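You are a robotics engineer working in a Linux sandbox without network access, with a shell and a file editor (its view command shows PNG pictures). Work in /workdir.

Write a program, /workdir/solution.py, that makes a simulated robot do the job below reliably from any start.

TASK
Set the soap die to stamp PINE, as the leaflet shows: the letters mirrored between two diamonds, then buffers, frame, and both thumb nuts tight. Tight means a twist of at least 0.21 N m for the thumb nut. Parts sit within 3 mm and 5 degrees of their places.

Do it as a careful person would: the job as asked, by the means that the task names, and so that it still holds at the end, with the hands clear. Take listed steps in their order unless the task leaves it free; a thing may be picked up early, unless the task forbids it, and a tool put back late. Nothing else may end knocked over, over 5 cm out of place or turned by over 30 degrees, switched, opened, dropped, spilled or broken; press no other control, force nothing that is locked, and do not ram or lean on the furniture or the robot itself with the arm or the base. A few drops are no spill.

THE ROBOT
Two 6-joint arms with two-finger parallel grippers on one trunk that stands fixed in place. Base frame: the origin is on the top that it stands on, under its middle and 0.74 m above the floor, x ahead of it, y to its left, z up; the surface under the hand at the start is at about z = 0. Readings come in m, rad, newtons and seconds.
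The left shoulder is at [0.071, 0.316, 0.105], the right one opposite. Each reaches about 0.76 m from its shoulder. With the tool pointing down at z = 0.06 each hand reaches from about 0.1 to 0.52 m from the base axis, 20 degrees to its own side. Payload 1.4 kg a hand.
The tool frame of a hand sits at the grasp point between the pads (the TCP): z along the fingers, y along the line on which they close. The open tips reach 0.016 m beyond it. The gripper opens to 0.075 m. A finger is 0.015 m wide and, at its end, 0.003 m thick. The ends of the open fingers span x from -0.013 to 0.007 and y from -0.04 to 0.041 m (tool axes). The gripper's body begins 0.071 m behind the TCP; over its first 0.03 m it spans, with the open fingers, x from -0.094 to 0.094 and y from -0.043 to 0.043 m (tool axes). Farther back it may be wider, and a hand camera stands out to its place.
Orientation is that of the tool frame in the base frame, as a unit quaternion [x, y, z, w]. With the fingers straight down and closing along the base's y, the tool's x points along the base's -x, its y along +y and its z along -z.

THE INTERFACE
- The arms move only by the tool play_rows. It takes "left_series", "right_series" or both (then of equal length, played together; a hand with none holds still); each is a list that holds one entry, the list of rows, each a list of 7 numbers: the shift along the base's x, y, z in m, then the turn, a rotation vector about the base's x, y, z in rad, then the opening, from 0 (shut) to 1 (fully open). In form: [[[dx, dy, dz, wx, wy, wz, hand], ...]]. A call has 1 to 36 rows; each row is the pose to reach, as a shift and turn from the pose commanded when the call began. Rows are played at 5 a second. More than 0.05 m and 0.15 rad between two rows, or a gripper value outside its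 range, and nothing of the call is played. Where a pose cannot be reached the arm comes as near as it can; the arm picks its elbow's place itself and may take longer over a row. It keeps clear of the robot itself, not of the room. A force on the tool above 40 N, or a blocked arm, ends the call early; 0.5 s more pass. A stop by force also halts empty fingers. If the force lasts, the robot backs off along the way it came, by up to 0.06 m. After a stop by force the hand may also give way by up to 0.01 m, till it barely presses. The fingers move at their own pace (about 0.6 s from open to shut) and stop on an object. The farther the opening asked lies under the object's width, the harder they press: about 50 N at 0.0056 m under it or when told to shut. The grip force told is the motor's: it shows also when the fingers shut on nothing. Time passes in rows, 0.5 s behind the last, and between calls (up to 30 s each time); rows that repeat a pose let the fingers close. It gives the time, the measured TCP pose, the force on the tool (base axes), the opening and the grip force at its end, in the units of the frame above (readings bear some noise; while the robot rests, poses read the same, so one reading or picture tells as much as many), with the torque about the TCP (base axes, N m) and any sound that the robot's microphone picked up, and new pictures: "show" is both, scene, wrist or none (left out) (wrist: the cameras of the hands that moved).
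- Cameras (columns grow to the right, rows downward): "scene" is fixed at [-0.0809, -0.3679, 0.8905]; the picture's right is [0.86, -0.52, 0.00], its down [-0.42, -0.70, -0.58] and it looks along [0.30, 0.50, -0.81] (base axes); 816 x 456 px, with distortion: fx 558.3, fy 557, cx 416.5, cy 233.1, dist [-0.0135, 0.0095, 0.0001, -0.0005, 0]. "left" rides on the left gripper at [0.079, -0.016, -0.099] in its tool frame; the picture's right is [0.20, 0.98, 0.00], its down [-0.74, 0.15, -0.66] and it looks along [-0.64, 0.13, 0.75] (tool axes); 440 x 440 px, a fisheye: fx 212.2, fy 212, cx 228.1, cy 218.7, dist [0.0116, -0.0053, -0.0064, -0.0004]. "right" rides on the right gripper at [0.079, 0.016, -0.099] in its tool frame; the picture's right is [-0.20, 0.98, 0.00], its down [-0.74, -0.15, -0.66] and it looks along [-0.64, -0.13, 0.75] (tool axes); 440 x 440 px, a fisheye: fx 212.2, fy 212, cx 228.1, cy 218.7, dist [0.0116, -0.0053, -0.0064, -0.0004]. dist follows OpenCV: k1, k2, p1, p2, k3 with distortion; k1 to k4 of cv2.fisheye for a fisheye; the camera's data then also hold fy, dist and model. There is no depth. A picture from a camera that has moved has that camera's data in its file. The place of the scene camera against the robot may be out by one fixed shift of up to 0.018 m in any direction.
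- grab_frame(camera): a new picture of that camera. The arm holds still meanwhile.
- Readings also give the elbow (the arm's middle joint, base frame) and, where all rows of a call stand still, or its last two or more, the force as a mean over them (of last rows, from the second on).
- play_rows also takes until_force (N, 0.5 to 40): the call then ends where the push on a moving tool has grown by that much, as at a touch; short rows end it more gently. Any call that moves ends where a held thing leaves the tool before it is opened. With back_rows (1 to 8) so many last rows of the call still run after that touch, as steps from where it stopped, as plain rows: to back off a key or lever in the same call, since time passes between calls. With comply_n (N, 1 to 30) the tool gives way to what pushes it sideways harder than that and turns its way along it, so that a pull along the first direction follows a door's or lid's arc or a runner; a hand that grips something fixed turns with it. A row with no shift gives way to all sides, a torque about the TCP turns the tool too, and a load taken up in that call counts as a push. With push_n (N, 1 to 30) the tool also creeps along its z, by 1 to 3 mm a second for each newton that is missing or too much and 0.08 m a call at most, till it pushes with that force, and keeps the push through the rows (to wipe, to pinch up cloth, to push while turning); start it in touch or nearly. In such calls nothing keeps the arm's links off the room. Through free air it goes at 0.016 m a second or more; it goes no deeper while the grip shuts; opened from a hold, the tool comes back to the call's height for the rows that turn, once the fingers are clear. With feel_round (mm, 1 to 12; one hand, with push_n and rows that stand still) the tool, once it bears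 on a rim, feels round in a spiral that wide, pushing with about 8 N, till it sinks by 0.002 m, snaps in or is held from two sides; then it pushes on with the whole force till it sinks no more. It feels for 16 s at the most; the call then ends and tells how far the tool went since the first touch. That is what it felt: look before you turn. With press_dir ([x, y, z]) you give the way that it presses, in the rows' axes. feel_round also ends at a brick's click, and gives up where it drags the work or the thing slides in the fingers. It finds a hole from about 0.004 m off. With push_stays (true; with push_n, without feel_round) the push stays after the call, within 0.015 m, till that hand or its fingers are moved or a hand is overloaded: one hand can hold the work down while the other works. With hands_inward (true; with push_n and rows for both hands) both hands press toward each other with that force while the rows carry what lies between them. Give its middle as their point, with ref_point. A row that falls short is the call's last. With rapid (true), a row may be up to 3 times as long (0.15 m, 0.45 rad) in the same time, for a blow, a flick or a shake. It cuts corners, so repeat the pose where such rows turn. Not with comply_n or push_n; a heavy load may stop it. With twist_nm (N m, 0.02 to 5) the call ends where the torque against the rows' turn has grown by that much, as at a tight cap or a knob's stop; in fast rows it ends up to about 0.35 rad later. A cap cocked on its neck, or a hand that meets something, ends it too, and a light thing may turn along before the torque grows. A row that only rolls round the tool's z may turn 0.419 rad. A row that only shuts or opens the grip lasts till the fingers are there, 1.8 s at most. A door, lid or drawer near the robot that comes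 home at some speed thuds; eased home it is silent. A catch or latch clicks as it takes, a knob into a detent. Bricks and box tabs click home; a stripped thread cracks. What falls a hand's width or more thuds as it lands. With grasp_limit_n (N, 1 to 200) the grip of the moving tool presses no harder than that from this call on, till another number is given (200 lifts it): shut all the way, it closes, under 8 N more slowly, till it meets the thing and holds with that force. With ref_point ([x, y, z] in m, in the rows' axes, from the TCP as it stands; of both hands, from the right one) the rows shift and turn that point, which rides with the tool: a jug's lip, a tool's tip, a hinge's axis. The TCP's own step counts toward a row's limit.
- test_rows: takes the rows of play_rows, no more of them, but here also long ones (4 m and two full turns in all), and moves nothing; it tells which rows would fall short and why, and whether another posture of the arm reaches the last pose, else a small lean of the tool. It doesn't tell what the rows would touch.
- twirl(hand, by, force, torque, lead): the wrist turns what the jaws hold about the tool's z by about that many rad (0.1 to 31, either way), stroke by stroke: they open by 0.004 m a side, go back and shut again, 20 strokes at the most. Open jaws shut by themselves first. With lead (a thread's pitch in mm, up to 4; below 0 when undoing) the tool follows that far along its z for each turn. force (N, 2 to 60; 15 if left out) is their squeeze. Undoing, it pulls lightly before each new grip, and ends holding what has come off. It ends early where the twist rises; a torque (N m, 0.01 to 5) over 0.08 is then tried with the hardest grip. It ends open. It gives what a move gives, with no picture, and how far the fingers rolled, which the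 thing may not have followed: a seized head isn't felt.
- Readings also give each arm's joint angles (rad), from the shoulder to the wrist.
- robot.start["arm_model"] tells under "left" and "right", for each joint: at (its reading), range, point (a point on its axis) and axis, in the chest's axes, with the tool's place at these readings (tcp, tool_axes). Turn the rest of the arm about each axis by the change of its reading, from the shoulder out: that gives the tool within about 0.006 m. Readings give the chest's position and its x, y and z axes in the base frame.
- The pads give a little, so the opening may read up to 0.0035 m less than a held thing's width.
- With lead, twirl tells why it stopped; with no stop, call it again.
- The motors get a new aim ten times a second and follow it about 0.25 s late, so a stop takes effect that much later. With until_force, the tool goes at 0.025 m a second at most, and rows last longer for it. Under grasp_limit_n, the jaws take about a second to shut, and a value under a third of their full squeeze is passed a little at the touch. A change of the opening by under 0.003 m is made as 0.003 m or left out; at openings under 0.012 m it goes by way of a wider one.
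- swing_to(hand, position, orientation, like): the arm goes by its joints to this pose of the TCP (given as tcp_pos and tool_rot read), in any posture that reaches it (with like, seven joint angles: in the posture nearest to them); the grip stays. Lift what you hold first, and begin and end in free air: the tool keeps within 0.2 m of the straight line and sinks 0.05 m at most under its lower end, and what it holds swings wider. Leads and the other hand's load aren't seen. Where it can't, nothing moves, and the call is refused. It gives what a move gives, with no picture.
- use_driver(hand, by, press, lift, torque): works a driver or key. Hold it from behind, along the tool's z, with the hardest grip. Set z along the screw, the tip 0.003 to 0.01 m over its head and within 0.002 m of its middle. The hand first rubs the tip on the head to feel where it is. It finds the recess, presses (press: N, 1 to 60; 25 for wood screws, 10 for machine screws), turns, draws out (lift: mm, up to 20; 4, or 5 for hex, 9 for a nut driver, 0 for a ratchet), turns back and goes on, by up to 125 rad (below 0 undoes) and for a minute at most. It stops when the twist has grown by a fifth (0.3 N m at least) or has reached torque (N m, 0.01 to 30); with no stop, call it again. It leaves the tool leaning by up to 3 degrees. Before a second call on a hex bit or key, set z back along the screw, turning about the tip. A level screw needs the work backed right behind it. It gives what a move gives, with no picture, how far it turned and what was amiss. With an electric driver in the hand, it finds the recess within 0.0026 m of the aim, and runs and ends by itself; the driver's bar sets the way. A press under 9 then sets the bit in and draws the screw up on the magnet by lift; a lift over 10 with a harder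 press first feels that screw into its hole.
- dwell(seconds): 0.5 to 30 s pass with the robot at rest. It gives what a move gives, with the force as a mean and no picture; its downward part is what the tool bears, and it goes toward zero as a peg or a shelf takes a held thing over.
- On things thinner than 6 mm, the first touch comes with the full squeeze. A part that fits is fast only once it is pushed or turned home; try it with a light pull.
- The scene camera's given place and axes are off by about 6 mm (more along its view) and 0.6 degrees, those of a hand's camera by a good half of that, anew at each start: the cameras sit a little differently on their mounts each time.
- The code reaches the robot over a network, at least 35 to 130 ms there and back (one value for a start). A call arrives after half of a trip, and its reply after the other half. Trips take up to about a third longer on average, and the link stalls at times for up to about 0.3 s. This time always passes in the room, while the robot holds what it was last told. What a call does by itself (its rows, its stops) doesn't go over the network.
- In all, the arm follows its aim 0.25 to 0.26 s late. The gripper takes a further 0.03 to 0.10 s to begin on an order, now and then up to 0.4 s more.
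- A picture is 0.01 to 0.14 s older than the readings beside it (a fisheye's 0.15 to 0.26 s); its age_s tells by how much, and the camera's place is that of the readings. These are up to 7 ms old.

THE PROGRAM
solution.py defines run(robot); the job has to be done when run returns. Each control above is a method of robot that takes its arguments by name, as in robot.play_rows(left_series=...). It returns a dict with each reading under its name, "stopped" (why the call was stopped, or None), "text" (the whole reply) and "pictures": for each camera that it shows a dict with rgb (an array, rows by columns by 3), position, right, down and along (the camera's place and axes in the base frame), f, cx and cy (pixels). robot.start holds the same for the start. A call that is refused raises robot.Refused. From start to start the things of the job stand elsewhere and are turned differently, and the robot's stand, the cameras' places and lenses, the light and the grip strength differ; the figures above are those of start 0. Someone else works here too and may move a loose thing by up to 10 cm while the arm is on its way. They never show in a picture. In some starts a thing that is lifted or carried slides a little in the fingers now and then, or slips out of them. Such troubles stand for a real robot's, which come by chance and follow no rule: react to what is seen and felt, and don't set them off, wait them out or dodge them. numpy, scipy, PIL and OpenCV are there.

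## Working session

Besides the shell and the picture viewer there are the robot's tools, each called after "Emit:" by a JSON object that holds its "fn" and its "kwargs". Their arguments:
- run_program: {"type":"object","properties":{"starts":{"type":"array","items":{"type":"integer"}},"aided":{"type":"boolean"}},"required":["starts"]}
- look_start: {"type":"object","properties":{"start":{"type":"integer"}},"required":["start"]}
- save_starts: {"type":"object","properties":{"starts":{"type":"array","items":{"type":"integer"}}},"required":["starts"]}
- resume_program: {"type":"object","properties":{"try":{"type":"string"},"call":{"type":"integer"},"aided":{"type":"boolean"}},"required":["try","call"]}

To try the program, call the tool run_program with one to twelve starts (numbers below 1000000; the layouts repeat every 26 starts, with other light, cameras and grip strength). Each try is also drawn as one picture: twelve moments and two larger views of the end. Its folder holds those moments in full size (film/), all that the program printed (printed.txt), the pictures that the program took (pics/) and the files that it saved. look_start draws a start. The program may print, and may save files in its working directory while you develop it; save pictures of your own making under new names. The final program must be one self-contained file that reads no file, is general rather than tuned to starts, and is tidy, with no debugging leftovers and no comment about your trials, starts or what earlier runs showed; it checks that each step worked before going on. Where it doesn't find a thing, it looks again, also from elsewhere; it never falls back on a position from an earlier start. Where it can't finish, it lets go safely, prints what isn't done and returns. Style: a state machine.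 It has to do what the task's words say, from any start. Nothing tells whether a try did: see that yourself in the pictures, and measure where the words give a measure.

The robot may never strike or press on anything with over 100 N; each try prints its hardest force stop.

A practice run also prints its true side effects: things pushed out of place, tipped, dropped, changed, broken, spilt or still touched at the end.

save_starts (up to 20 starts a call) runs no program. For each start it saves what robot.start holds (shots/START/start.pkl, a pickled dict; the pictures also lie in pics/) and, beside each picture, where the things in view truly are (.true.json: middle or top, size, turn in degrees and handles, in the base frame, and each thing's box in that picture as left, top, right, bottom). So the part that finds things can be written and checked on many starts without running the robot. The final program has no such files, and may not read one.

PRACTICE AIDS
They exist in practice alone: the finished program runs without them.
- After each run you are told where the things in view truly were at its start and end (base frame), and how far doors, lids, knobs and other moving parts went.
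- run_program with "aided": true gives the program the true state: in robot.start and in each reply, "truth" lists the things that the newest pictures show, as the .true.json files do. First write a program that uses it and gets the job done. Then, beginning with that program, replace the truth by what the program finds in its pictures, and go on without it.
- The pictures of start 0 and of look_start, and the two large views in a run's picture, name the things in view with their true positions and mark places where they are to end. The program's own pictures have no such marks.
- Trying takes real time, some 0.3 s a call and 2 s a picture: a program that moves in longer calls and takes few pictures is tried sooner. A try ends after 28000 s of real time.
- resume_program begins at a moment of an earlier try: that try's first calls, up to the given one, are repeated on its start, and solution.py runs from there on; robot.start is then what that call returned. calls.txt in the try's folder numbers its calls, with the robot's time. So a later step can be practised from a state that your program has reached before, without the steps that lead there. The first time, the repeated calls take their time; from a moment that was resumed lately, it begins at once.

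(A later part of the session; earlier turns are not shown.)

View /workdir/tmp/last.png

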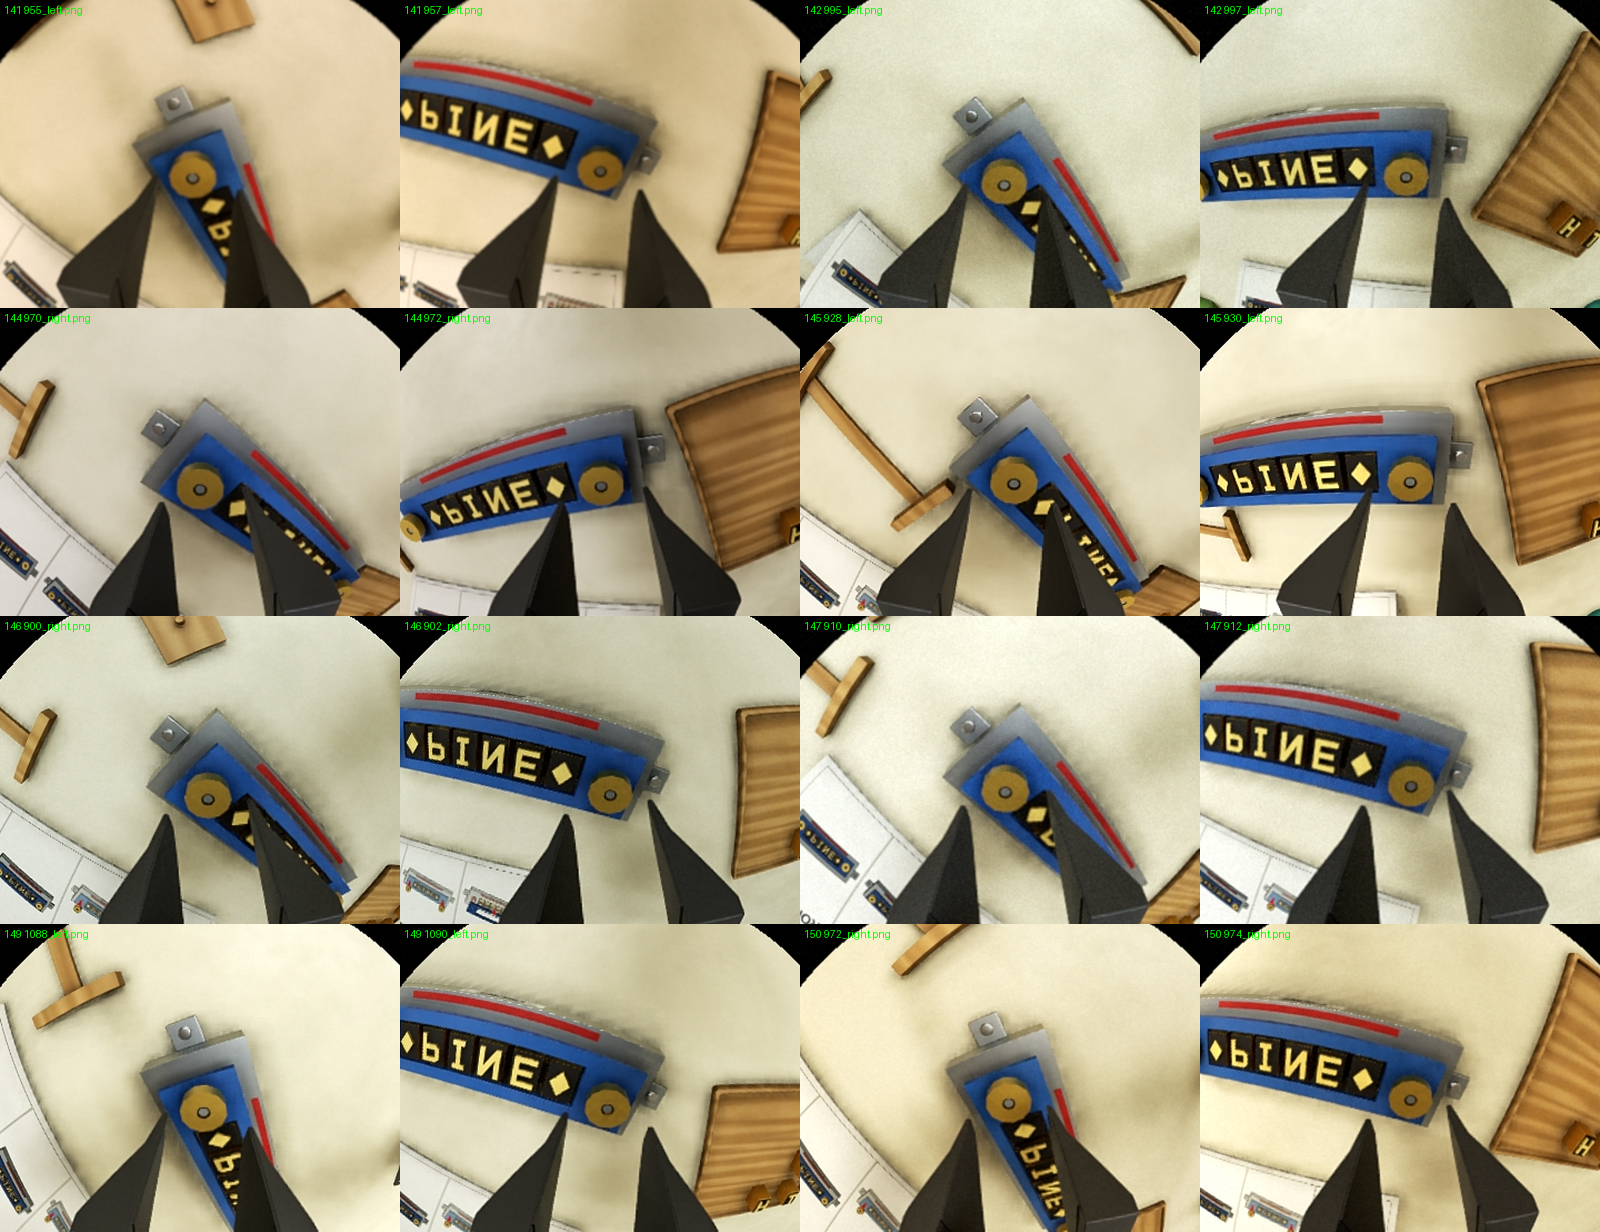

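View /workdir/tmp/s.png

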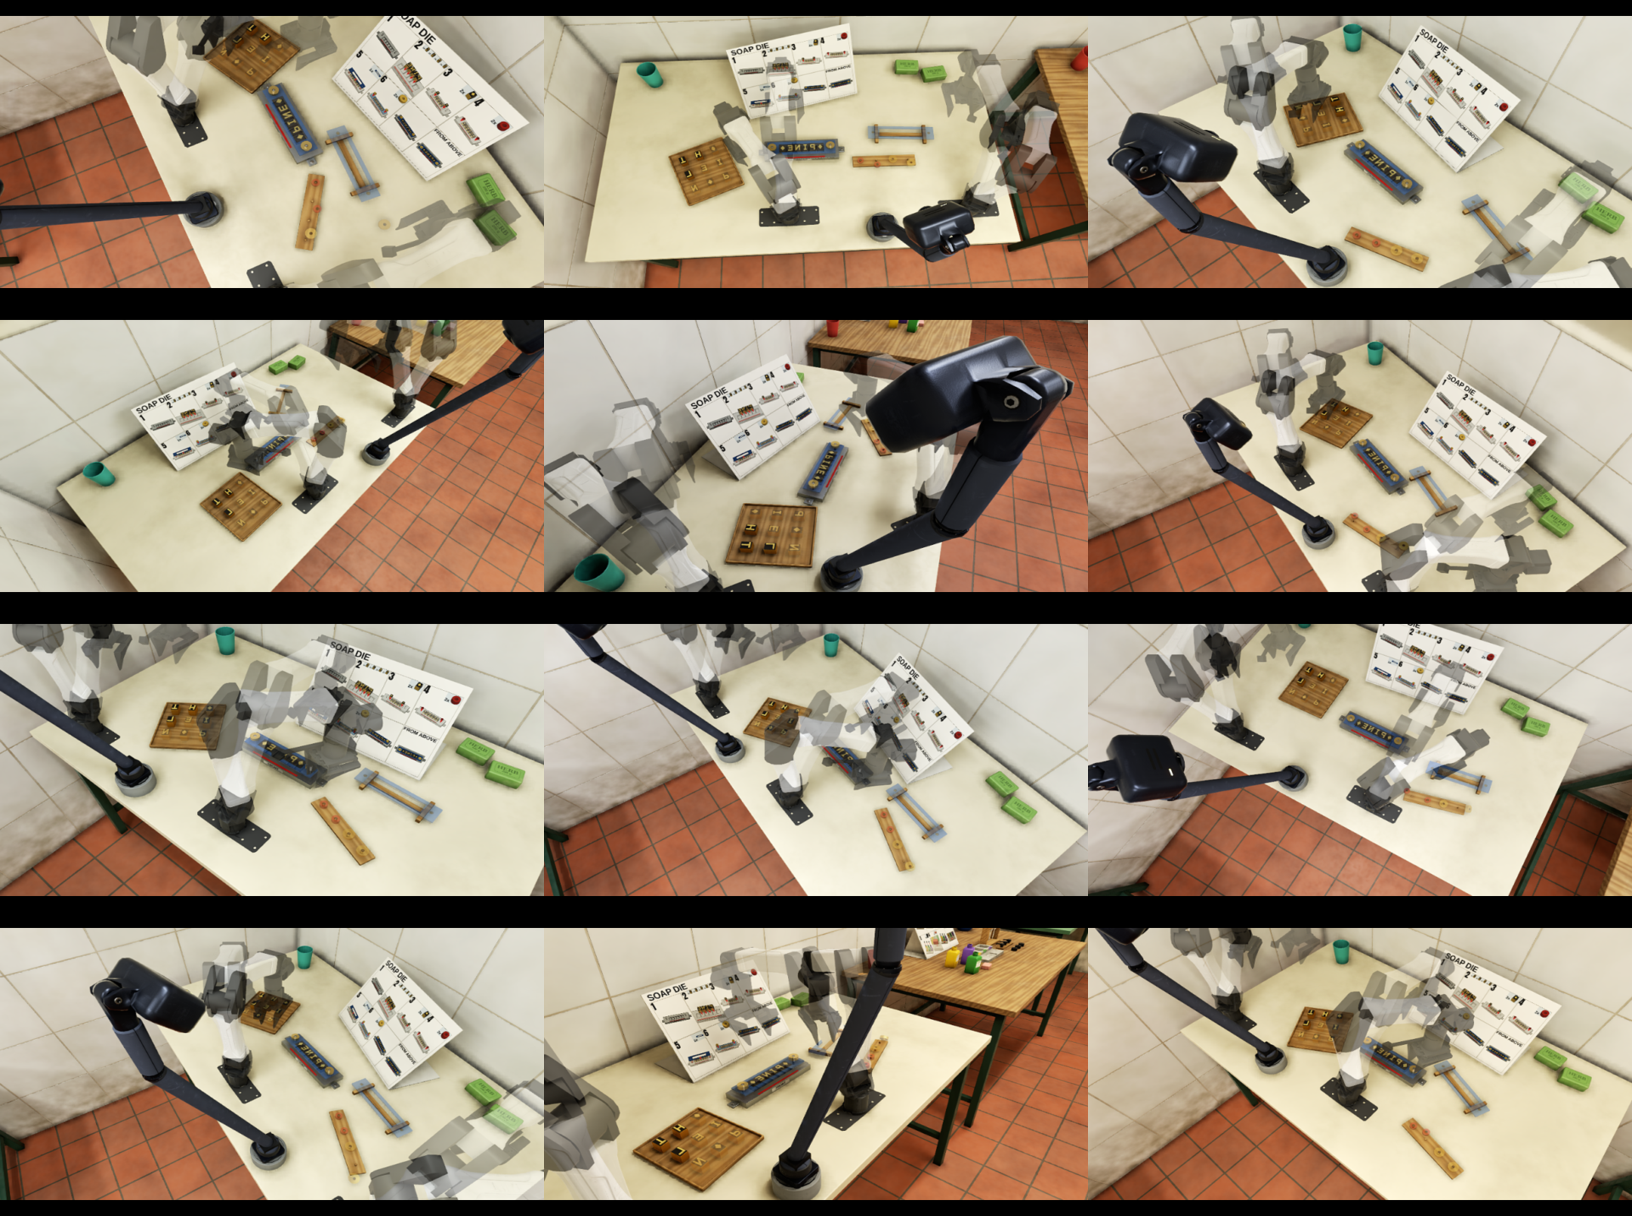

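```bash
cd /workdir && cmp solution.py runs/038_start151/solution.py && echo "identical to the tested file"; grep -n "^import\|^from" solution.py; grep -n -i "open(\|pickle\|imwrite\|imread\|truth\|TODO\|debug\|trial\|start [0-9]\|run 0" solution.py; grep -n "print(" solution.py
```

```text
identical to the tested file
12:import contextlib
13:import itertools
14:from dataclasses import dataclass
16:import cv2
17:import numpy as np
18:from scipy.spatial.transform import Rotation
1796:    def open(self):
2289:        turner.open()
2352:        turner.open()
2363:        turner.open()
2371:                turner.open()
1894:            print(f'{self.step.name}: {trouble}')
2424:            print(f'Not done: {", ".join(left)}.')
2426:            print(f'The die is set; the thumb nuts are tightened with {nuts[0].twist:.2f} and {nuts[1].twist:.2f} N m.')
```

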